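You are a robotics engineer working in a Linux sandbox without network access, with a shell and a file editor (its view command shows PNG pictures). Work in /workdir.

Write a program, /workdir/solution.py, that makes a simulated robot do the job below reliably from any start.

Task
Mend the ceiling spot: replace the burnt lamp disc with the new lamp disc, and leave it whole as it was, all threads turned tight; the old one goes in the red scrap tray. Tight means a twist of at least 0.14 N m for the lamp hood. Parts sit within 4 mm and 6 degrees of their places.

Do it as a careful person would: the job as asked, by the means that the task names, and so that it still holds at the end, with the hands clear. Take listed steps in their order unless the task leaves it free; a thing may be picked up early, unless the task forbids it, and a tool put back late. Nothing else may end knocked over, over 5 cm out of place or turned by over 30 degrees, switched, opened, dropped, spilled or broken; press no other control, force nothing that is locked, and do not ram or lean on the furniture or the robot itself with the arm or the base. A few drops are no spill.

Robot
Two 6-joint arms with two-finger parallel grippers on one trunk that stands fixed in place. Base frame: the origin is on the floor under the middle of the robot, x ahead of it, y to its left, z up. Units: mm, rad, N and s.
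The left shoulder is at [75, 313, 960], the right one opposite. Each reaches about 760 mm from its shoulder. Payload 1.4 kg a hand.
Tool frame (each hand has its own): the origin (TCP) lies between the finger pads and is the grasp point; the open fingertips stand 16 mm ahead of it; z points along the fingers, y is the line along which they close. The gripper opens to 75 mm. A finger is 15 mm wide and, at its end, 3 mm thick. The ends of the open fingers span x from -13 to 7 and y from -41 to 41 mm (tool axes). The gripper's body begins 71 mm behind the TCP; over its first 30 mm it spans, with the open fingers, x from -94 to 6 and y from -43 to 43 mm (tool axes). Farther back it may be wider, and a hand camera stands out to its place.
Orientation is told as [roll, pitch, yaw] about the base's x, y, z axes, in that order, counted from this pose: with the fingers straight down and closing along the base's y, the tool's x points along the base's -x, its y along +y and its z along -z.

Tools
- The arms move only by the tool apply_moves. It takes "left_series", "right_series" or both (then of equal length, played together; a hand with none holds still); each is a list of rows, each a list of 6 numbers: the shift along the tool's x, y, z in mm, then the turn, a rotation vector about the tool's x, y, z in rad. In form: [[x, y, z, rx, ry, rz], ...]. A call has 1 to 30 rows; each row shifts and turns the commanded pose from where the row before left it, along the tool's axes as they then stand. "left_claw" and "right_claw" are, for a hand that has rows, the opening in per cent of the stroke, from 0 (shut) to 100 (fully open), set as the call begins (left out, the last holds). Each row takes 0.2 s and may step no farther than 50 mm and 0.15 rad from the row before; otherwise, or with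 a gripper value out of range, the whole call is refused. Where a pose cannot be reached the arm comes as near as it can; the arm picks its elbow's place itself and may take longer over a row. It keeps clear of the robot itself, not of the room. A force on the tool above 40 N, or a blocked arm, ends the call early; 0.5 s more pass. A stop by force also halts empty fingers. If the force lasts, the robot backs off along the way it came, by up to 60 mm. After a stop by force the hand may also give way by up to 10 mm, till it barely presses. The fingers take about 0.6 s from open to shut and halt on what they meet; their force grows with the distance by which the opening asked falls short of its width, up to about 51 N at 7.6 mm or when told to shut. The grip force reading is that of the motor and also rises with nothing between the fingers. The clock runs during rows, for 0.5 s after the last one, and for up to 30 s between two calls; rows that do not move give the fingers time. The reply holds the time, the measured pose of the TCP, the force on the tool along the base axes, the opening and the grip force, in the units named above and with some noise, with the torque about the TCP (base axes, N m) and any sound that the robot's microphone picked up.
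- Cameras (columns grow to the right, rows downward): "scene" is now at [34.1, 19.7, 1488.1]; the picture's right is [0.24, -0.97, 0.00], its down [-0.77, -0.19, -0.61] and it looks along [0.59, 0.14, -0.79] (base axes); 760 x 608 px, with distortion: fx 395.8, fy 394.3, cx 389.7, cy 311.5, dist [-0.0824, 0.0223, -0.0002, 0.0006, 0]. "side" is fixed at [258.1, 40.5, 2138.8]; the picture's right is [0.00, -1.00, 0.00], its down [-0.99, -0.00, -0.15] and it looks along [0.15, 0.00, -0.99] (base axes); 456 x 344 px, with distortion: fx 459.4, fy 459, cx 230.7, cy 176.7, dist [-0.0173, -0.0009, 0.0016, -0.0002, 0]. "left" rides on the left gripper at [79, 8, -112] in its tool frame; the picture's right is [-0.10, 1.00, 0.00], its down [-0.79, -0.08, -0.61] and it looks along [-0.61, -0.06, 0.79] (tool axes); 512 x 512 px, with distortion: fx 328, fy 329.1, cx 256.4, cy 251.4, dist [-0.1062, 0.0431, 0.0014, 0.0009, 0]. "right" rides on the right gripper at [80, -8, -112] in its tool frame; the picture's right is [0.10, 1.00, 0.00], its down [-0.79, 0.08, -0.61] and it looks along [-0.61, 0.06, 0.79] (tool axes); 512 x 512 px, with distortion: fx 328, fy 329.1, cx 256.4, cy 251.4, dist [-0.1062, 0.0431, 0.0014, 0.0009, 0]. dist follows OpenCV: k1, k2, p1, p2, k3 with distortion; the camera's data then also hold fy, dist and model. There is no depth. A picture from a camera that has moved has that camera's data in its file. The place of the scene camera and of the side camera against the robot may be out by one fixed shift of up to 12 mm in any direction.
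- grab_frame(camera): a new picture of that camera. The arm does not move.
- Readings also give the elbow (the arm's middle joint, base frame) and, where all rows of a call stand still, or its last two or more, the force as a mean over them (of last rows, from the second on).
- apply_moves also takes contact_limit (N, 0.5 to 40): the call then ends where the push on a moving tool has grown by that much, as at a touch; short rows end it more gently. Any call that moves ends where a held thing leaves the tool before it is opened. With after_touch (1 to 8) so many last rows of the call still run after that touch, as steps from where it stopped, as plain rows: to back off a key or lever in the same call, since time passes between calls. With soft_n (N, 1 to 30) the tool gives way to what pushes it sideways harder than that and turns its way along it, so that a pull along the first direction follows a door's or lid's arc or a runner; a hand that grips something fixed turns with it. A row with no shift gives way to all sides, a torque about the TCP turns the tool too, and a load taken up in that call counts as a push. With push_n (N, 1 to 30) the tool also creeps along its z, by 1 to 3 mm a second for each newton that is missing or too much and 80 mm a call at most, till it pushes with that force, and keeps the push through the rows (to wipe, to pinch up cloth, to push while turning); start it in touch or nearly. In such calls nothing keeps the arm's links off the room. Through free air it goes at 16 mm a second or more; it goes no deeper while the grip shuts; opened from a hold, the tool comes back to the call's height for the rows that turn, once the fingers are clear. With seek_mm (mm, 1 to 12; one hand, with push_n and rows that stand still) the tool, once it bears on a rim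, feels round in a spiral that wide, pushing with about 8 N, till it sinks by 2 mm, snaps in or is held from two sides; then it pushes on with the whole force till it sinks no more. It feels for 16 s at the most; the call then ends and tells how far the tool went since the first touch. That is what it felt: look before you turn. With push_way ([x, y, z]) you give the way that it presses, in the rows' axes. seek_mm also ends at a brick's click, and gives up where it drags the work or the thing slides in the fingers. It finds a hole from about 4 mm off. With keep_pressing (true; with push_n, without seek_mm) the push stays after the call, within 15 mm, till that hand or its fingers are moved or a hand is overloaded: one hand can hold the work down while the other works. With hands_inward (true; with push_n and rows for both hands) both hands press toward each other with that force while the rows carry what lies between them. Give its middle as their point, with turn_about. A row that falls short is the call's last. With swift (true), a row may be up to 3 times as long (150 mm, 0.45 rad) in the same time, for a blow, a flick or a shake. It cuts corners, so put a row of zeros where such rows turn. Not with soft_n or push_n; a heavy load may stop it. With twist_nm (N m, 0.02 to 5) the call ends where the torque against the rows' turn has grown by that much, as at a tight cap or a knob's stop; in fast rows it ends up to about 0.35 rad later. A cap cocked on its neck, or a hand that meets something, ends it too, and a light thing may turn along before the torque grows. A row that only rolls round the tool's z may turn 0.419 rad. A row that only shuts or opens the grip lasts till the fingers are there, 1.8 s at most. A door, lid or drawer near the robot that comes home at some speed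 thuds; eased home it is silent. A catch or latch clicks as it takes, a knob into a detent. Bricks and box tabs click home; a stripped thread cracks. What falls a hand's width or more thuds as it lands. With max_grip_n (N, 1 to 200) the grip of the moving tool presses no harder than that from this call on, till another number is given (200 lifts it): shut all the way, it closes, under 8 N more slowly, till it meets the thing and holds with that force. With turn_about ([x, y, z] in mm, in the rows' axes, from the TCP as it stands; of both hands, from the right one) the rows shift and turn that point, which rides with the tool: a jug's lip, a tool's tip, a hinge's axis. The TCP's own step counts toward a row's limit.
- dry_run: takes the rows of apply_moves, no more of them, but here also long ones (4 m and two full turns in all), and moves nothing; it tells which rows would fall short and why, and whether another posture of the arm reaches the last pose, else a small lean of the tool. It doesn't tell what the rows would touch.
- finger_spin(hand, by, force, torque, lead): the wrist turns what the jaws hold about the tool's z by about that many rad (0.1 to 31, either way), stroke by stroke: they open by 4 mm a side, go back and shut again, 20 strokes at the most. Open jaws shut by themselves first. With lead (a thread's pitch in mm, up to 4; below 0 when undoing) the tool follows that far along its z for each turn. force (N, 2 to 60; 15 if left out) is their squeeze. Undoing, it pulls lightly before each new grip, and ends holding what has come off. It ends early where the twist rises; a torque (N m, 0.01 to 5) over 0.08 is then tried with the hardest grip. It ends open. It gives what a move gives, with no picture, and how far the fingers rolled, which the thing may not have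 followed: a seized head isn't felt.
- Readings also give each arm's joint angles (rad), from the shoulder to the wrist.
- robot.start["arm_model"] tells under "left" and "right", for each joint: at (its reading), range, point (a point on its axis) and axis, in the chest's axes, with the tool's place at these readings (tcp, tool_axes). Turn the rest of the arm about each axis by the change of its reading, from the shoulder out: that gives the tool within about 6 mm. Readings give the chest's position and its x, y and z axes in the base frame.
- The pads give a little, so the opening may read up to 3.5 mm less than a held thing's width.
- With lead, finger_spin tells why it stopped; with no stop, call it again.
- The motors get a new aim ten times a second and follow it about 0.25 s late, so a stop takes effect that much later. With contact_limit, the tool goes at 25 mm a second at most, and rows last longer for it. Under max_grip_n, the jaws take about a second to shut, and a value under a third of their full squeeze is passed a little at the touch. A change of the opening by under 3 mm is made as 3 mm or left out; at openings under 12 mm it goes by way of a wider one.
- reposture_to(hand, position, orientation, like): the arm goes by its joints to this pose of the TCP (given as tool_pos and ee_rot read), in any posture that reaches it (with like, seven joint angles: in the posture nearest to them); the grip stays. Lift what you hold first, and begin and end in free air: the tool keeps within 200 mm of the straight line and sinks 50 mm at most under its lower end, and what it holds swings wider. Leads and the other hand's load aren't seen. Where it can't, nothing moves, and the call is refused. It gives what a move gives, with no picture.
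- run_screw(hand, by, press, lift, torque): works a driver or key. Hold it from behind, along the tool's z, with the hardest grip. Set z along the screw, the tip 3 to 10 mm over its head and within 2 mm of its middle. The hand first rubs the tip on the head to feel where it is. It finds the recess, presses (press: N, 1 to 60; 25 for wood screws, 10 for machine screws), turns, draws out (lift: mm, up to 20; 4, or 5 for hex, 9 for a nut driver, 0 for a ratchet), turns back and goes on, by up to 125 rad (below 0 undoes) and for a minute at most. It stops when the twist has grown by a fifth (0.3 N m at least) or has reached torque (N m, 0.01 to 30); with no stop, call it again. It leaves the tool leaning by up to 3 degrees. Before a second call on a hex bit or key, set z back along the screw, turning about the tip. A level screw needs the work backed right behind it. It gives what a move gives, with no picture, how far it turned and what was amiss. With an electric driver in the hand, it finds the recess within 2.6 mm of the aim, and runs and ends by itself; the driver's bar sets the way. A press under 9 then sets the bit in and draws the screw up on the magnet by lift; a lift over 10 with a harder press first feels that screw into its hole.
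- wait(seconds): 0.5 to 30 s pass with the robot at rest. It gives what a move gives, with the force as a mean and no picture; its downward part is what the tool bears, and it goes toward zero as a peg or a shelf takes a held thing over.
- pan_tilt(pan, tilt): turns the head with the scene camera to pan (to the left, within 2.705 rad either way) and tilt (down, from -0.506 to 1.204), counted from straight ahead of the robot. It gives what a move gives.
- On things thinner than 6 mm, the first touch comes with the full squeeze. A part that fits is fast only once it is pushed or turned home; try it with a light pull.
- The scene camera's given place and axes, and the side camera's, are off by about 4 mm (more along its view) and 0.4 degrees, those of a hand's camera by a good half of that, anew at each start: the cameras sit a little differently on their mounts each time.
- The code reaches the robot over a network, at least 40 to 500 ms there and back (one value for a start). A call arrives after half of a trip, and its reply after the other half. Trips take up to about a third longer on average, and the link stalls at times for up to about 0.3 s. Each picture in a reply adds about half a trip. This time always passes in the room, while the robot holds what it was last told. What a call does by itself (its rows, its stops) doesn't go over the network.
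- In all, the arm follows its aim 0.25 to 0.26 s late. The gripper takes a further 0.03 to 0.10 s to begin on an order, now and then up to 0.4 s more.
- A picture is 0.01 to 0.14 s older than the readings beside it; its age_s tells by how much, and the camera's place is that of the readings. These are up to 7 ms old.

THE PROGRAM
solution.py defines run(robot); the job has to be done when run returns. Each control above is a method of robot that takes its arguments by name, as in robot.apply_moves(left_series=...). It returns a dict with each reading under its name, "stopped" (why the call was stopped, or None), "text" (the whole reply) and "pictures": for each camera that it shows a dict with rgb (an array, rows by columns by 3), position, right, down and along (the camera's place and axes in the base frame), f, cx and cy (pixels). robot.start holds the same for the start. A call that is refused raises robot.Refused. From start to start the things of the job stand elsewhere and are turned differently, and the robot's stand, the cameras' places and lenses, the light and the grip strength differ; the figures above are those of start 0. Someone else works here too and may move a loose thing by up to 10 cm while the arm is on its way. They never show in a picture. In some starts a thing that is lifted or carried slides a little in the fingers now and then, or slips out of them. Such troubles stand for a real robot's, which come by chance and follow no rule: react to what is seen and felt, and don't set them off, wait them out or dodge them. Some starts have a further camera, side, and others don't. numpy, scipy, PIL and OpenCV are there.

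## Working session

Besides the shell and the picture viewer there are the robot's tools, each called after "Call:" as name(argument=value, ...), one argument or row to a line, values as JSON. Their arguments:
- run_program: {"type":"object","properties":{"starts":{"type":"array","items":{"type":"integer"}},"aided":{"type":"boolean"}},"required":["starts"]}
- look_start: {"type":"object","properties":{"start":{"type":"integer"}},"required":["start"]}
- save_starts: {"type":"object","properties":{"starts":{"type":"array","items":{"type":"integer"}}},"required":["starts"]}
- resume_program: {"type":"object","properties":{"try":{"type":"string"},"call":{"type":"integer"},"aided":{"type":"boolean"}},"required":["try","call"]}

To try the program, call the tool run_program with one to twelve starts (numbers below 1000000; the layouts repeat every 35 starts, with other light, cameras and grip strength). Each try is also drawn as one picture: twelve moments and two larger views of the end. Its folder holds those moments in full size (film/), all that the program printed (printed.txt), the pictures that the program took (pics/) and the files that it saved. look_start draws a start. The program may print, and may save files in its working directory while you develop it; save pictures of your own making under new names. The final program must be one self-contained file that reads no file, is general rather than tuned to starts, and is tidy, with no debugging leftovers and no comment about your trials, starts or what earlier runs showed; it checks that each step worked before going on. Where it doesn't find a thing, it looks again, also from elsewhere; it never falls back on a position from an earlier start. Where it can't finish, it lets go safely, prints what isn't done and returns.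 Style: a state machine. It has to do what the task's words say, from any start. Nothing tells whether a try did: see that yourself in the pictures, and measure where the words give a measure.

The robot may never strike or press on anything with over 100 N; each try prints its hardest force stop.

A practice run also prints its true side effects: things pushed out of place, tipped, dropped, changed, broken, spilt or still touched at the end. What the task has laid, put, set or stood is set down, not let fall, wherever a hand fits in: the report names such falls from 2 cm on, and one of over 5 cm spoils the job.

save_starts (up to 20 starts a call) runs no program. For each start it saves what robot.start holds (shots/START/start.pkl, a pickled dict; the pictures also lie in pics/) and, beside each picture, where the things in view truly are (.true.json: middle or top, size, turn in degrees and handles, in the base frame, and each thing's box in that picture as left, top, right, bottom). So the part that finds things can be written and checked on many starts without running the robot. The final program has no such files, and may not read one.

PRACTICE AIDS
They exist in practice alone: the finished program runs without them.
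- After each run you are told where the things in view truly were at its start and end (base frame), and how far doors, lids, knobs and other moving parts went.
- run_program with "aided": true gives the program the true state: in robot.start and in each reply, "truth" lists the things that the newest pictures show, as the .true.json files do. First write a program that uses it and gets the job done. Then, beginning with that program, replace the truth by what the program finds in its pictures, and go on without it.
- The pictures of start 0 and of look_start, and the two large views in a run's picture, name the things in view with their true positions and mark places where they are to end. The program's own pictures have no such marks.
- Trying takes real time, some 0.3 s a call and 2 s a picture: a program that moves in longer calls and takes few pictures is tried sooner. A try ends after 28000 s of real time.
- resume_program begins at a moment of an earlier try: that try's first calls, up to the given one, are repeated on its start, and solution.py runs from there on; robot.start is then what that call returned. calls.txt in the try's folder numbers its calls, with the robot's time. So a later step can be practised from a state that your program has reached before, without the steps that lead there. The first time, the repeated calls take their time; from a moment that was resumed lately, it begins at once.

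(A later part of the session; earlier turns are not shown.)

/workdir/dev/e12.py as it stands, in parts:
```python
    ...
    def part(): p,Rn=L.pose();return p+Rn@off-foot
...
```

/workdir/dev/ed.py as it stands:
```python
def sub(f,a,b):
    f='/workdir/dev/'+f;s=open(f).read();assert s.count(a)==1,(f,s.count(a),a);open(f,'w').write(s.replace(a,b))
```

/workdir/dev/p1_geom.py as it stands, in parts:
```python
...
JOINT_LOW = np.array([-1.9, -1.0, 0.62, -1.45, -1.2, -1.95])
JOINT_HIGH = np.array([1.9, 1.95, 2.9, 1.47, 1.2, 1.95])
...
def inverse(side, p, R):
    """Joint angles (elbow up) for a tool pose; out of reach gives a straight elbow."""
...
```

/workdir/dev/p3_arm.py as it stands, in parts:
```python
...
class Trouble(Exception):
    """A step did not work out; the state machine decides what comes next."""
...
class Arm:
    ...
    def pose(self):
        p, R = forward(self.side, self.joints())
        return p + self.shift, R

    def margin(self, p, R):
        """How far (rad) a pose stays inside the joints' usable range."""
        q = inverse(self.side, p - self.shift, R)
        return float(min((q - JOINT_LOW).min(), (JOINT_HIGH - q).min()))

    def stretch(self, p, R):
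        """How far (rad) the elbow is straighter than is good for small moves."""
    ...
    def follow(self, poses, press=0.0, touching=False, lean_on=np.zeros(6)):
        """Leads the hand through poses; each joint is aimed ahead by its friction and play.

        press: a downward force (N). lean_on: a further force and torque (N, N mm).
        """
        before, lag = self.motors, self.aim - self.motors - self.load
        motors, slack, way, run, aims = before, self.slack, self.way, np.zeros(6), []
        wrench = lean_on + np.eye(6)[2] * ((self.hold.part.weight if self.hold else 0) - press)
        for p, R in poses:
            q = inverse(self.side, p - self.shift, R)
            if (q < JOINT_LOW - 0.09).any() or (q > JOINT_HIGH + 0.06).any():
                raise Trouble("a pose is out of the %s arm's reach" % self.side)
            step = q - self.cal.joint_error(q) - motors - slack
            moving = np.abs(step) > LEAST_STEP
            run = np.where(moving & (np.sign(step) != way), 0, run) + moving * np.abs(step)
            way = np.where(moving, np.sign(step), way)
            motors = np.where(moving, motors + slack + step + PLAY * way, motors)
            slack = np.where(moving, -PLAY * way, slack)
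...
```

```bash
cd /workdir/dev; cat devtools.py vt.py x_drop.py x_early.py x_resume.py lg.sh sm.sh off.sh; ls ../runs | tail -20; df -h /workdir | tail -1
```

```text
# ======== development only
import pickle,time,sys,traceback
np.set_printoptions(precision=2,suppress=True,linewidth=190)
import types
_print=print;_log=open('log.txt','w')
def log(*a): _print(*a,file=_log,flush=True)
SAID=[]
def print(*a): SAID.append('#%d %s'%(SPY.n,' '.join(map(str,a))));log('#%d'%SPY.n,*a)
class Spy:
    def __init__(s,robot):
        s._r=robot;s.start=robot.start;s.Refused=robot.Refused;s.truth=robot.start.get('truth');s.n=0;s.last=robot.start;s.pics=0;s.seen={}
    def __getattr__(s,name):
        def f(**kw):
            r=getattr(s._r,name)(**kw);s.n+=1;s.pics+=name=='grab_frame'
            if 'truth' in r:
                s.truth=r['truth']
                if name=='grab_frame':s.tell()
            if 'clock' in r:s.last=r
            extra=[l for l in r['text'].split('\n') if not l.startswith(('left_','right_','chest','head','clock','left joints','right joints','taken'))]
            if extra:log('  !',s.n,name,extra)
            if any('leant' in l or 'force' in l for l in extra):SAID.append('#%d %s'%(s.n,extra))
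            return r
        return f
    def tell(s):
        out=[]
        for t in s.truth or []:
            if any(w in t['name'] for w in('lamp','reflector','lens','louvre','tray')):
                v=np.array(t.get('centre',t.get('top'))+[t['yaw'],t.get('tilt',0)]);n=t['name'].replace('spot lamp ','').replace('lamp ','')
                if n not in s.seen or np.abs(v-s.seen[n]).max()>0:out.append('%s %d %d %d y%d t%d'%(n,*v))
                s.seen[n]=v
        if out:log('    T',s.n,' | '.join(out))
def brief(x):
    if isinstance(x,Seating):return 'e%.0f rise %.1f %s %s'%(x.evidence,x.rise,x.good,brief(x.body))
    if isinstance(x,Body):return 'B%s ax%s q%.2f e%.0f'%(x.foot.round(1),(x.axis[:2]*100).round(1),x.quality,x.evidence)
    if isinstance(x,Part):return '+'.join(p.name[:5] for p in x.pieces)
    if isinstance(x,Arm):return x.side
    if isinstance(x,Site):return '%s%s'%(x.kind,x.foot.round())
    if isinstance(x,(float,np.floating)):return '%.2f'%x
    if isinstance(x,(tuple,list)) and len(x)>10:return '..'
    if isinstance(x,(tuple,list)):return '('+' '.join(brief(y) for y in x)+')'
    if isinstance(x,np.ndarray):return str(x) if x.ndim==1 else ''
    if isinstance(x,(View,Shape)) or callable(x):return ''
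    return str(x)
def trace(cls,name,args=True,after=None,indent='  '):
    f=getattr(cls,name)
    def g(self,*a,**k):
        try:r=f(self,*a,**k)
        except Trouble as e:
            log(indent+name,SPY.n,'TROUBLE',e);raise
        log(indent+name,SPY.n,brief(a) if args else '','->',brief(r),after(self,*a) if after else '');return r
    g.__name__=name;setattr(cls,name,g)
def state(name):
    f=getattr(Job,name)
    def g(self):
        log('==',name,SPY.n,'t=%.0f'%SPY.last['clock'])
        if name!='survey' and name!='decide':
            rb=self.robot;self.robot=None
            for a in self.arms:a.robot=None
            pl=self.planner;ov=self.overview;self.planner=self.overview=None
            try:pickle.dump(self,open('job%d.pkl'%SPY.n,'wb'))
            except Exception as e:log('no pickle',e)
            self.robot=rb;self.planner=pl;self.overview=ov
            for a in self.arms:a.robot=rb
        return f(self)
    g.__name__=name;setattr(Job,name,g)
_look=Arm.look
def look(self):
    v=_look(self);b=v.blockers[0];v.name='v%03d'%SPY.n
    pickle.dump(dict(jpg=cv2.imencode('.png',v.rgb)[1],position=v.eye,right=v.axes[0],down=v.axes[1],along=v.axes[2],f=v.focal[0],fy=v.focal[1],cx=v.centre[0],cy=v.centre[1],dist=v.dist,hand=(b.p,b.R,self.gap),truth=SPY.truth),open(v.name+'.pkl','wb'));return v
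Arm.look=look
SENDS=[];_send=Arm.send
def send(self,aims,**k):
    a0,m0=self.aim.copy(),self.motors.copy();r=_send(self,aims,**k)
    SENDS.append(dict(n=SPY.n,side=self.side,a0=a0,m0=m0,aims=np.array(aims),m1=self.motors.copy(),load=self.load.copy(),band=self.band.copy(),way=self.way.copy(),stop=r,by=[sys._getframe(i).f_code.co_name for i in (1,2,3,4)],F=self.force,T=self.torque));return r
Arm.send=send
_find=View.find
def find(self,guess,reach,spread):
    b=_find(self,guess,reach,spread)
    if sys._getframe(1).f_code.co_name not in('search','<listcomp>','<genexpr>'):log('      find',SPY.n,sys._getframe(1+(sys._getframe(1).f_code.co_name=='find_widely')).f_code.co_name,'r%d'%reach,brief(b),'d',(b.foot-guess.foot).round(1))
    return b
View.find=find
for n in 'survey inspect stand_up search learn_arm unscrew take_off scrap put_on tighten put_aside finish recover give_up'.split():state(n)
trace(View,'search',indent='      ');trace(Planner,'carry');trace(Planner,'righting');trace(Job,'find_fallen',args=False);trace(Room,'small_things');trace(Planner,'sweep')
trace(Job,'calibrate',after=lambda s,a,*_:'%s %s %s band %s'%((a.cal.x[:12]*1000).round(),a.cal.x[12:15],a.cal.x[18:],(a.band*1000).round()))
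trace(Job,'measure');trace(Job,'place_part',indent='    ',after=lambda s,p,b:'' if b.stands() else 'LIES' if b.lies() else 'INV');trace(Tray,'holds_disc',args=False);trace(Job,'slip_on',after=lambda s,a,*_:'foot %s F%s'%(a.held().foot-s.spot.foot,a.force))
trace(Job,'turn_hood',args=False,after=lambda s,w,y,p,*_:'yaw %.2f by %.2f press %.0f F%s T%s turns %.2f'%(facing(w.arm.pose()[1]),y,p,w.arm.force,w.arm.torque[:2],s.thread/2/np.pi))
trace(Job,'see_hold',args=False,indent='    ',after=lambda s,a:'%s %s gap %.1f'%(a.hold.foot,a.hold.axis*100,a.gap))
def gl(a,pt,g,*_):
    m=a.place(pt)-g;b=a.bearing(g);return '%s z%.1f miss r%.1f t%.1f z%.1f'%(sys._getframe(2).f_code.co_name,g[2]-740,m@heading(b),m@heading(b+np.pi/2),m[2])
trace(Arm,'glide',args=False,indent='    ',after=gl)
trace(Arm,'claw',indent='    ',after=lambda a,o:'gap %.1f'%a.gap)
trace(Tray,'__init__',args=False,indent='      tray',after=lambda t,*a:'%s yaw %.0f'%(brief(t.body),np.degrees(t.yaw)))
_run=run
MOST_TROUBLES=8
def run(robot):
    global SPY
    _m=types.ModuleType(__name__);_m.__dict__.update(globals());sys.modules[__name__]=_m
    SPY=Spy(robot);t=time.process_time()
    try:_run(SPY)
    except Exception:print(traceback.format_exc())
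    print('end clock %.0f pics %d cpu %.0f'%(SPY.last['clock'],SPY.pics,time.process_time()-t))
    pickle.dump(SENDS,open('sends.pkl','wb'))
    S=[l.replace('Trouble in ','').replace('reflector with lens with louvre','pile') for l in SAID if 'left the tool' not in l or not globals().get('DROPS')]
    for l in S if len(S)<9 else S[:5]+['... %d more'%(len(S)-8)]+S[-3:]:_print(l[-700:] if 'Traceback' in l else l[:110])
_head=Job.head_view
def head_view(self,pose):
    v=_head(self,pose)
    pickle.dump(dict(jpg=cv2.imencode('.png',v.rgb)[1],position=v.eye,right=v.axes[0],down=v.axes[1],along=v.axes[2],f=v.focal[0],fy=v.focal[1],cx=v.centre[0],cy=v.centre[1],dist=v.dist,truth=SPY.truth),open('h%03d.pkl'%SPY.n,'wb'));return v
Job.head_view=head_view
_sup=Job.support
def support(self,views,part,guess):
    r=_sup(self,views,part,guess)
    if r[1]:log('      support',SPY.n,brief(part),'%.2f'%r[0],r[1].middle().round(),r[1].axis.round(1),'q%.2f'%r[1].quality)
    return r
Job.support=support
# offline vision tools (exec after the parts)
import pickle,glob,sys
sys.modules["<run_path>"]=sys.modules["__main__"]
np.set_printoptions(precision=2,suppress=True,linewidth=170)
def loadv(fn):
    d=pickle.load(open(fn,'rb'))
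    if 'jpg' in d:d['rgb']=cv2.imdecode(d['jpg'],1)
    v=View(d);v.truth=d.get('truth')
    if d.get('hand') is not None:v.blockers.append(hand_blocks(*d['hand']))
    v.name=fn.split('/')[-1];return v
def draw(v,bodies,zoom=3,size=None,gamma=.6,flip=True,text='',out=520):
    P=np.vstack([v.outline(b)[1] for b in bodies]);c=(P.min(0)+P.max(0))/2
    size=size or int(max(np.ptp(P,axis=0).max()*1.25,60));zoom=out/size
    M=np.array([[zoom,0,out/2-zoom*c[0]],[0,zoom,out/2-zoom*c[1]]])
    im=(255*(v.rgb/255.)**gamma).astype('uint8')[...,::-1]
    im=cv2.warpAffine(np.ascontiguousarray(im),M,(out,out),flags=cv2.INTER_CUBIC)
    for b,col in zip(bodies,[(0,255,0),(255,0,255),(0,200,255),(255,200,0)]*5):
        for p in v.outline(b)[1]:
            q=M@np.r_[p,1];cv2.circle(im,(int(q[0]*16),int(q[1]*16)),20,col,-1,cv2.LINE_AA,4)
    if flip:im=np.ascontiguousarray(im[::-1,::-1])
    cv2.putText(im,getattr(v,'name','')+' '+' '.join('%.2f'%b.quality for b in bodies)+' '+text,(4,16),0,.5,(0,255,255),1);return im
def sheet(ims,cols,fn):
    ims=ims+[ims[0]*0]*(-len(ims)%cols)
    cv2.imwrite(fn,np.vstack([np.hstack(ims[i:i+cols]) for i in range(0,len(ims),cols)]))
def geo(items,shape,fixed=(),W=1.5,spread=(5,5,.03),rounds=4):
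    """items: [view, body]; adjusts radius and height of the rims, radius of the walls"""
    for _ in range(rounds):
        nr=len(shape.rims);n=2*nr+len(shape.walls);A=np.eye(n)/1.0**2;B=np.zeros(n);cnt=np.zeros(n);good=np.zeros(n)
        for it in items:
            v,b=it[:2];pr=it[2] if len(it)>2 else b;b=v.refine(Body(shape,b.foot,b.axis),pr,spread,(2,1.5,1.5));it[1]=b
            P,px,N,C,K=v.outline(b);s=v.sees(px);P,px,N,C,K=P[s],px[s],N[s],C[s],K[s].astype(int)
            way,w,g=v.offsets(P,px,N,C,W);w0=w*(abs(way)<.9);w=w/(1+(way/.7)**2)**2
            X=P-b.foot;radial=unit(X-np.outer(X@b.axis,b.axis));G=np.zeros((len(P),n));i=np.arange(len(P));r=K<nr
            G[i[r],2*K[r]]=(g*radial).sum(1)[r];G[i[r],2*K[r]+1]=(g@b.axis)[r];G[i[~r],K[~r]+nr]=(g*radial).sum(1)[~r]
            col=np.where(r,2*K,K+nr);np.add.at(cnt,col,1);np.add.at(good,col,w0)
            J=np.c_[g,np.cross(X,g)];tie=np.diag(np.array(spread,float)[[0,0,1,2,2,2]]**-2)
            I=np.linalg.inv(J.T@(J*w[:,None])+tie);GW=G.T*w;GJ=GW@J
            A+=GW@G-GJ@I@GJ.T;B+=GW@way-GJ@I@(J.T@(w*way))
        for f in fixed:A[f,f]+=1e6
        d=np.linalg.solve(A,B)
        shape=Shape([(round(r+d[2*k],2),round(h+d[2*k+1],2),c,s) for k,(r,h,c,s) in enumerate(shape.rims)],[(round(r+d[2*nr+k],2),a,b) for k,(r,a,b) in enumerate(shape.walls)],shape.solids)
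    for k,r in enumerate(shape.rims):print('  rim',[float(x) for x in r[:2]],r[2:],'n',cnt[2*k],'good %.2f'%(good[2*k]/max(cnt[2*k],1)))
    for k,r in enumerate(shape.walls):print('  wall',[float(x) for x in r],'n',cnt[2*nr+k],'good %.2f'%(good[2*nr+k]/max(cnt[2*nr+k],1)))
    return shape
def scatter(x,y,c=None,xl=None,yl=None,size=(560,170),xt=(),yt=(),title=''):
    im=np.full((size[1],size[0],3),255,np.uint8);xl=xl or (min(x),max(x));yl=yl or (min(y),max(y))
    X=lambda v:int((v-xl[0])/(xl[1]-xl[0])*(size[0]-40)+30);Y=lambda v:int(size[1]-14-(v-yl[0])/(yl[1]-yl[0])*(size[1]-20))
    for v,l in xt:cv2.line(im,(X(v),0),(X(v),size[1]),(215,215,215));cv2.putText(im,str(l),(X(v)-8,size[1]-2),0,.35,(0,0,0))
    for v in yt:cv2.line(im,(0,Y(v)),(size[0],Y(v)),(215,215,215));cv2.putText(im,str(v),(0,Y(v)),0,.35,(0,0,0))
    for k,(a,b) in enumerate(zip(x,y)):
        col=(0,0,0) if c is None else tuple(int(v) for v in cv2.applyColorMap(np.uint8([[255*min(1,c[k])]]),cv2.COLORMAP_JET)[0,0])
        cv2.circle(im,(X(a),Y(b)),2,col,-1)
    cv2.putText(im,title,(40,12),0,.45,(0,0,0));return im


DROPS=[];_rng=np.random.default_rng();_send2=Arm.send;DROP_P=.5;DROP_N=3;DROP_ONLY=None;DROP_AT=None;DROP_TILT=.5
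def send(self,aims,**k):
    chain_=[sys._getframe(i).f_code.co_name for i in (1,2,3,4)]
    if self.hold and 'travel' in chain_ and chain_[3] in('mount','set_down','lay_in_tray') and len(DROPS)<DROP_N and _rng.random()<DROP_P and self.hold.part.name not in DROPS and (not DROP_ONLY or any(w in self.hold.part.name for w in DROP_ONLY)):
        d=np.array([np.linalg.norm(forward(self.side,a)[0]-forward(self.side,self.aim)[0]) for a in aims])
        want=DROP_AT or _rng.uniform(10,130);n=max(1,int(np.argmax(d>want)) if d.max()>want else len(aims)//2)
        _send2(self,aims[:n]);part=self.hold.part;DROPS.append(part.name)
        if part.width<50 and self.held().foot[2]>800 and DROP_TILT:
            q=self.aim.copy();q[4]+=DROP_TILT*_rng.uniform(-1,1);p0=forward(self.side,self.aim)[0];_send2(self,[inverse(self.side,p0+10*UP,forward(self.side,q)[1])]*2)
        print('DROP',brief(part),'in',chain_[3],'foot',(self.held().foot-[0,0,740]).round())
        _send2(self,[self.aim],**{self.side+'_claw':(part.width+5)/.75});_send2(self,[self.aim]*2,**{self.side+'_claw':0})
        self.aim,self.way,self.load=self.motors.copy(),np.zeros(6),np.zeros(6);self.doubt+=np.diag(100*DRIFT**2)
        return 'the held thing left the tool'
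    return _send2(self,aims,**k)
Arm.send=send
MOST_TROUBLES=10


_decide=Job.decide
def decide(self):
    nxt=_decide(self)
    if self.spilled and nxt.__name__ in('unscrew','take_off','scrap','put_on','tighten') and not self.crooked:
        self.robot.grab_frame(camera='scene')
        print('RECOVERED mounted',brief(self.mounted),'loose',[(brief(p),p.body.foot[:2].round()) for p in self.loose]);return None
    return nxt
Job.decide=decide


def _resume(self):
    js=[pickle.load(open('/workdir/runs/%s/job%s.pkl'%tuple(r.split(':')),'rb')) for r in RESUME.split(',')]
    j=min(js,key=lambda j:sum(np.linalg.norm(a.read_p-b.read_p) for a,b in zip(j.arms,self.arms)))
    for k in 'table scene_shift thread tight scrapped'.split():setattr(self,k,getattr(j,k))
    mine={p.name:p for p in self.singles+self.piles}
    self.mounted=[mine[p.name] for p in j.mounted];self.set_thread(j.thread)
    for a,b in zip(self.arms,j.arms):
        a.cal.x=b.cal.x;a.cal.agreeing=9*b.calibrated;a.calibrated,a.wood,a.shift,a.band=b.calibrated,b.wood,b.shift,b.band
    self.place_spot(j.spot.foot,True)
    for p in j.loose:self.place_part(mine[p.name],Body(mine[p.name].shape,p.body.foot,p.body.axis))
    self.leads=list(j.leads);self.unsure=j.unsure;self.spilled=getattr(j,'spilled',True)
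    self.inspected=[mine[p.name] for p in getattr(j,'inspected',j.mounted)]
    _jrun(self)
_jrun=Job.run;Job.run=_resume
#!/bin/bash
# lg.sh run from to [exclude-regex]
python3 - "$@" <<'PY'
import sys,re
run,a,b=sys.argv[1],int(sys.argv[2]),int(sys.argv[3]);ex=sys.argv[4] if len(sys.argv)>4 else 'find_things|find_spot|tray__|claw'
n=0
for l in open('/workdir/runs/%s/log.txt'%run):
    m=re.match(r'\s*(?:==)?\s*[#!]?\s*[A-Za-z_]*\s*(\d+)',l)
    if m:n=int(m.group(1))
    if a<=n<=b and not re.search(ex,l):
        l=re.sub(r'\s+',' ',l.strip()).replace('-> None ','').replace('[ ','[').replace(' ]',']').replace('reflector with lens and louvre','optics');print(l[:170])
PY
#!/bin/bash
# sm.sh RUN from to : states, finds, truth
./lg.sh $1 $2 $3 'search [0-9]+ \(|find |tray__|claw|glide|measure|small_th|support|find_fallen|stops so|see_hold|holds_disc|== survey|== put_aside|== recover|slip_on|turn_hood' | awk '/^place_part/{ if(!f) next } /^== search/{f=1} /^== (stand|take|put|scrap|insp|unsc|tigh)/{f=0} {print}' | sed -E 's/-> None//; s/ t=[0-9]+//; s/place_part/P/; s/frosted //' | cut -c1-${4:-130}
#!/bin/bash
cd /workdir/dev; cat p1_geom.py p2_vision.py p2b_hand.py p2c_parts.py p3_arm.py p4_room.py p5_plan.py p6_job.py vt.py $1 > /tmp/off_$$.py; shift; python3 /tmp/off_$$.py "$@"; rm /tmp/off_$$.py
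043_start88
043_start89
043_start90
043_start91
044_start86
045_start91
046_start91
047_start30
048_start100
048_start101
048_start102
048_start103
048_start92
048_start93
048_start94
048_start95
048_start96
048_start97
048_start98
048_start99
/dev/vda        252G   12G   70G  15% /
```

```bash
cd /workdir/dev; cp p*.py /tmp/ 2>/dev/null; mkdir -p old/c10; cp p*.py old/c10/; cat ../runs/048_start102/printed.txt | head -30; grep -n "^==" ../runs/048_start102/log.txt | tail -30 | tr '\n' ' '; cat t53.py; sed -n 1,121p p1_geom.py | grep -n "JOINT_\|^def \|SHOULDER" 
```

```text
#98 DROP hood in set_down foot [511. 109. 189.]
#182 take_off: the fingers do not settle round the pile
#212 DROP refle+lens+louvr in set_down foot [495. 100. 149.]
#254 DROP burnt in lay_in_tray foot [533. 174. 148.]
#292 scrap: a pose is out of the left arm's reach
... 5 more
#292 Trouble while letting go: a pose is out of the left arm's reach
#293 Not done: the burnt disc is not in the tray; the new disc is not in place; the reflector is not in place;
#293 end clock 584 pics 97 cpu 90
176:== search 147 t=306 212:== take_off 156 t=338 234:== recover 182 t=372 236:== put_aside 185 t=376 237:== survey 185 t=376 244:== inspect 188 t=381 270:== survey 190 t=386 277:== take_off 193 t=393 297:== recover 214 t=421 299:== put_aside 216 t=424 300:== survey 216 t=424 308:== inspect 219 t=428 334:== survey 221 t=433 341:== search 224 t=441 469:== take_off 229 t=484 494:== recover 256 t=515 496:== put_aside 258 t=517 497:== survey 258 t=517 513:== inspect 265 t=526 539:== survey 267 t=531 554:== search 274 t=544 587:== scrap 279 t=562 604:== recover 292 t=580 606:== recover 292 t=580 608:== recover 292 t=580 610:== recover 292 t=580 612:== recover 292 t=580 614:== give_up 292 t=580 615:== recover 292 t=580 617:==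 put_aside 292 t=580 S=pickle.load(open('/workdir/runs/%s/sends.pkl'%sys.argv[1],'rb'))
for s in S:
    if int(sys.argv[2])<=s['n']<=int(sys.argv[3]):
        pts,_,R=chain(s['side'],s['m1']);print(s['n'],s['side'],s['by'][2:],'q',s['m1'],'elbow',pts[2].round(),'wrist',pts[3].round(),'tcp',pts[-1].round(),'cam',(pts[-1]+R@CAMERA).round(),bool(s['stop']))
21:def unit(v):
25:def rot(v):
29:def rotvec(R):
34:def turn_onto(a, b):
40:def attitude(yaw, lean):
45:def facing(R):
49:def between(R, end_R, share):
56:def heading(yaw):
60:def level(v):
64:def span(a, b):
68:def at_height(p, z):
72:def grid(centre, half_x, half_y, step):
79:SHOULDER = {"left": np.array([60.0, 300.0, 960.0]), "right": np.array([60.0, -300.0, 960.0])}
80:JOINT_AXES = np.array([UP, EY, EY, EY, EX, UP])
82:JOINT_LOW = np.array([-1.9, -1.0, 0.62, -1.45, -1.2, -1.95])
83:JOINT_HIGH = np.array([1.9, 1.95, 2.9, 1.47, 1.2, 1.95])
86:def chain(side, q):
88:    points, axes, R = [SHOULDER[side]], [], np.eye(3)
89:    for angle, axis, link in zip(q, JOINT_AXES, LINKS):
96:def forward(side, q):
101:def jacobian(side, q):
106:def inverse(side, p, R):
108:    wrist = p - R @ LINKS[5] - SHOULDER[side]
```

```bash
cd /workdir/dev; ./lg.sh 048_start102 279 293 'zzz' | head -40; ./off.sh t53.py 048_start102 283 293; sed -n 76,121p p1_geom.py
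```

```text
== scrap 279 t=562
carry 279 (burnt table[618. 239. 746.] tray[368. 166. 750.]) -> (1.16 left 0.40 0.49 0.40 -0.61 tray[368. 166. 750.])
find 281 see_part r22 B[617. 242.1 752.] ax[-0. 0.] q0.59 e36 d [-0.6 2.8 6.4]
place_part 281 (burnt B[617. 242.1 752.] ax[-0. 0.] q0.59 e36) -> None
find 283 see_part r8 B[618.7 240.5 751.] ax[-0. -0.1] q0.53 e27 d [1.6 -1.6 5.4]
place_part 283 (burnt B[618.7 240.5 751.] ax[-0. -0.1] q0.53 e27) -> None
glide 284 approach z14.6 miss r-1.4 t-0.0 z-2.5
find 285 see_part r8 B[617.4 240.6 751.6] ax[-0.1 -0.1] q0.54 e28 d [-1.3 0.1 6.]
place_part 285 (burnt B[617.4 240.6 751.6] ax[-0.1 -0.1] q0.54 e28) -> None
glide 287 approach z15.2 miss r-4.7 t-0.2 z-9.3
find 288 see_part r8 B[621.1 241.1 749.9] ax[-0.1 0.] q0.51 e23 d [3.7 0.6 4.3]
place_part 288 (burnt B[621.1 241.1 749.9] ax[-0.1 0.] q0.51 e23) -> None
glide 290 approach z17.5 miss r-2.2 t2.0 z-5.2
find 291 see_part r8 B[621.6 239.2 750.5] ax[0.1 -0.] q0.46 e12 d [0.6 -1.9 4.9]
place_part 291 (burnt B[621.6 239.2 750.5] ax[0.1 -0.] q0.46 e12) -> None
glide 292 TROUBLE a pose is out of the left arm's reach
#292 Trouble in scrap: a pose is out of the left arm's reach
== recover 292 t=580
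#292 Trouble in recover: a pose is out of the left arm's reach
== recover 292 t=580
#292 Trouble in recover: a pose is out of the left arm's reach
== recover 292 t=580
#292 Trouble in recover: a pose is out of the left arm's reach
== recover 292 t=580
#292 Trouble in recover: a pose is out of the left arm's reach
== recover 292 t=580
#292 Trouble in recover: a pose is out of the left arm's reach
== give_up 292 t=580
== recover 292 t=580
#292 Trouble while letting go: a pose is out of the left arm's reach
== put_aside 292 t=580
#293 Not done: the burnt disc is not in the tray; the new disc is not in place; the reflector is not in place; the lens is not in place; the louvre is not in place; the h
#293 end clock 584 pics 97 cpu 90
284 left ['glide', 'g'] q [-0.14  1.22  0.77  0.79 -0.22 -0.61] elbow [ 325.  262. 1052.] wrist [ 571.  227. 1007.] tcp [625. 230. 768.] cam [520. 176. 838.] False
286 left ['move', 'rise'] q [-0.14  1.21  0.73  0.83 -0.22 -0.61] elbow [ 324.  262. 1054.] wrist [ 572.  226. 1021.] tcp [628. 229. 783.] cam [522. 176. 852.] False
287 left ['glide', 'g'] q [-0.14  1.22  0.79  0.78 -0.22 -0.61] elbow [ 325.  262. 1051.] wrist [ 570.  227. 1001.] tcp [621. 230. 762.] cam [517. 176. 833.] False
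289 left ['move', 'rise'] q [-0.14  1.21  0.75  0.82 -0.22 -0.61] elbow [ 324.  262. 1053.] wrist [ 571.  227. 1015.] tcp [624. 230. 776.] cam [519. 176. 847.] False
290 left ['glide', 'g'] q [-0.13  1.31  0.58  0.9  -0.22 -0.61] elbow [ 333.  264. 1028.] wrist [ 582.  232. 1008.] tcp [632. 237. 768.] cam [529. 181. 840.] False
292 left ['move', 'rise'] q [-0.13  1.3   0.54  0.96 -0.22 -0.61] elbow [ 332.  264. 1031.] wrist [ 582.  232. 1024.] tcp [632. 236. 785.] cam [529. 181. 856.] False
293 left ['move', 'park'] q [ 0.44 -0.15  1.88  1.28  0.01 -0.03] elbow [  42.  291. 1221.] wrist [ 269.  399. 1241.] tcp [260. 391. 997.] cam [ 176.  350. 1098.] False

# ---------------------------------------------------------------- kinematics

SHOULDER = {"left": np.array([60.0, 300.0, 960.0]), "right": np.array([60.0, -300.0, 960.0])}
JOINT_AXES = np.array([UP, EY, EY, EY, EX, UP])
LINKS = np.array([[20, 0, 0], [0, 0, 264], [-60, 0, 245], [0, 0, 74], [0, 0, 0], [44, 0, 166.3]])
JOINT_LOW = np.array([-1.9, -1.0, 0.62, -1.45, -1.2, -1.95])
JOINT_HIGH = np.array([1.9, 1.95, 2.9, 1.47, 1.2, 1.95])


def chain(side, q):
    """Points on the six joint axes and the TCP, the axes, and the tool's orientation."""
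    points, axes, R = [SHOULDER[side]], [], np.eye(3)
    for angle, axis, link in zip(q, JOINT_AXES, LINKS):
        axes.append(R @ axis)
        R = R @ rot(axis * angle)
        points.append(points[-1] + R @ link)
    return np.array(points), np.array(axes), R


def forward(side, q):
    points, _, R = chain(side, q)
    return points[-1], R


def jacobian(side, q):
    points, axes, _ = chain(side, q)
    return np.vstack([np.cross(axes, points[-1] - points[:-1]).T, axes.T])


def inverse(side, p, R):
    """Joint angles (elbow up) for a tool pose; out of reach gives a straight elbow."""
    wrist = p - R @ LINKS[5] - SHOULDER[side]
    swing = np.arctan2(wrist[1], wrist[0])
    M = rot(-UP * swing) @ R
    pitch = np.arctan2(M[0, 2], M[2, 2]) % (2 * np.pi)
    out = np.hypot(wrist[0], wrist[1]) - LINKS[0, 0] - LINKS[3, 2] * np.sin(pitch)
    up = wrist[2] - LINKS[3, 2] * np.cos(pitch)
    upper, fore = np.linalg.norm(LINKS[1:3], axis=1)
    bend = np.arccos(np.clip((out**2 + up**2 - upper**2 - fore**2) / (2 * upper * fore), -1, 1))
    lift = np.arctan2(out, up) - np.arctan2(fore * np.sin(bend), upper + fore * np.cos(bend))
    elbow = bend + np.arctan2(-LINKS[2, 0], LINKS[2, 2])
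    return np.array([swing, lift, elbow, pitch - lift - elbow,
                     -np.arcsin(np.clip(M[1, 2], -1, 1)), np.arctan2(M[1, 0], M[1, 1])])
```

```bash
cd /workdir/dev; python3 - <<'E'
from ed import sub
sub('p3_arm.py','''        wrench = lean_on + np.eye(6)[2] * ((self.hold.part.weight if self.hold else 0) - press)
''','''        wrench = lean_on + np.eye(6)[2] * ((self.hold.part.weight if self.hold else 0) - press)
        least_margin = min(-0.08, self.margin(*self.pose()) - 0.02)
''')
sub('p3_arm.py','''            q = inverse(self.side, p - self.shift, R)
            if (q < JOINT_LOW - 0.09).any() or (q > JOINT_HIGH + 0.06).any():
                raise Trouble("a pose is out of the %s arm's reach" % self.side)
''','''            q = inverse(self.side, p - self.shift, R)
            if min((q - JOINT_LOW).min() + 0.01, (JOINT_HIGH - q).min() - 0.02) < least_margin:
                raise Trouble("a pose is out of the %s arm's reach" % self.side)
''')
E
grep -n "least_margin" -B3 -A3 p3_arm.py | head -30; grep -h "find_fallen\|place_part" ../runs/048_start94/log.txt | grep -B1 "find_fallen.*True" | head; cat t51.py; cat t57.py | head -30
```

```text
215-        before, lag = self.motors, self.aim - self.motors - self.load
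216-        motors, slack, way, run, aims = before, self.slack, self.way, np.zeros(6), []
217-        wrench = lean_on + np.eye(6)[2] * ((self.hold.part.weight if self.hold else 0) - press)
218:        least_margin = min(-0.08, self.margin(*self.pose()) - 0.02)
219-        for p, R in poses:
220-            q = inverse(self.side, p - self.shift, R)
221:            if min((q - JOINT_LOW).min() + 0.01, (JOINT_HIGH - q).min() - 0.02) < least_margin:
222-                raise Trouble("a pose is out of the %s arm's reach" % self.side)
223-            step = q - self.cal.joint_error(q) - motors - slack
224-            moving = np.abs(step) > LEAST_STEP
    place_part 223 (hood B[437.9  92.1 777.1] ax[-76.4 -63.8] q0.86 e10) -> None LIES
  find_fallen 223  -> True 
    place_part 223 (lens+louvr B[322.6  98.  771.7] ax[0.1 0. ] q0.63 e37) -> None INV
  find_fallen 223  -> True 
--
    place_part 252 (new d B[ 170.1 -126.5  765.6] ax[86.7 49.9] q0.74 e45) -> None LIES
  find_fallen 252  -> True 
--
    place_part 261 (refle B[644.9 157.6 769.4] ax[-66.9 -70.8] q0.73 e47) -> None LIES
  find_fallen 261  -> True 
def shots(run,word,tilt=None,n=4,lo=0,hi=9999):
    out=[]
    for fn in sorted(glob.glob('/workdir/runs/'+run+'/v*.pkl')):
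        if not lo<=int(fn.split('/v')[-1][:-4])<=hi:continue
        d=pickle.load(open(fn,'rb'))
        for t in d.get('truth') or []:
            if word in t['name'] and (tilt is None or abs(t.get('tilt',0)-tilt)<20):
                v=loadv(fn);p=np.array(t['centre']);c=v.pixel(p)
                if v.shows(grid(p,25,25,25).reshape(-1,3)).all() and np.linalg.norm(p-v.eye)<330 and all(np.linalg.norm(v.eye-o[0].eye)>60 for o in out):out.append((v,p))
    return sorted(out,key=lambda o:np.linalg.norm(o[1]-o[0].eye))[:n]
def crop(v,p,mm=48,out=250,text=''):
    c=v.pixel(p);z=out/2/(mm*v.focal[0]/np.linalg.norm(p-v.eye));M=np.array([[z,0,out/2-z*c[0]],[0,z,out/2-z*c[1]]])
    im=(255*(v.rgb/255.)**.65).astype('uint8')[...,::-1];im=cv2.warpAffine(np.ascontiguousarray(im),M,(out,out),flags=cv2.INTER_CUBIC)[::-1,::-1].copy();cv2.putText(im,v.name[:-4]+' '+text,(4,16),0,.5,(0,255,255),1);return im
if len(sys.argv)>1 and sys.argv[1]=='51':
  ims=[]
  for run,word,tilt in (('032_start30','new',90),('032_start30','refl',90),('032_start30','lens',90),('032_start30','louvre',180),('043_start91','refl',180),('043_start91','lens',180),('043_start91','louvre',0),('043_start85','burnt',180),('043_start90','hood',90)):
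    ims+=[crop(v,p,text=word+str(tilt)) for v,p in shots(run,word,tilt,2)]
  sheet(ims,6,'/tmp/s.png')
import warnings;warnings.simplefilter('ignore')
R=pickle.load(open('post.pkl','rb'));S=dict(refl=REFLECTOR,lens=LENS,louvre=LOUVRE,new=DISC,hood=HOOD)
for k,sh in S.items():
    items=[]
    for fn,k2,tilt,yaw,d,out,tint in R:
        if k2!=k or tilt==0:continue
        v=loadv(fn);t=next(t for t in v.truth if k in t['name']);p=np.array(t['centre'])
        axes=[-UP] if tilt==180 else [heading(np.radians(yaw)+s*np.pi/2) for s in(-1,1)]
        g=lambda b:np.log(v.edge(*[v.outline(b)[i] for i in(1,2,3)])/v.sample(v.light,v.outline(b)[1])+.01).mean()
        b=max((v.find(x,16,x.spread(12)) for x in [Body(sh,p-ax*sh.top()/2,ax) for ax in axes]),key=g)
        if b.quality>.6 and (v.eye-b.foot)@b.axis<-40:items.append([v,b])
    print(k,len(items))
    if items:
        und=[i for i,r in enumerate(sh.rims) if r[3]=='under'];fixed=[j for j in range(2*len(sh.rims)+len(sh.walls)) if j//2 not in und or j>=2*len(sh.rims)]
        geo(items,sh,fixed,W=2,spread=(5,3,.02))
```

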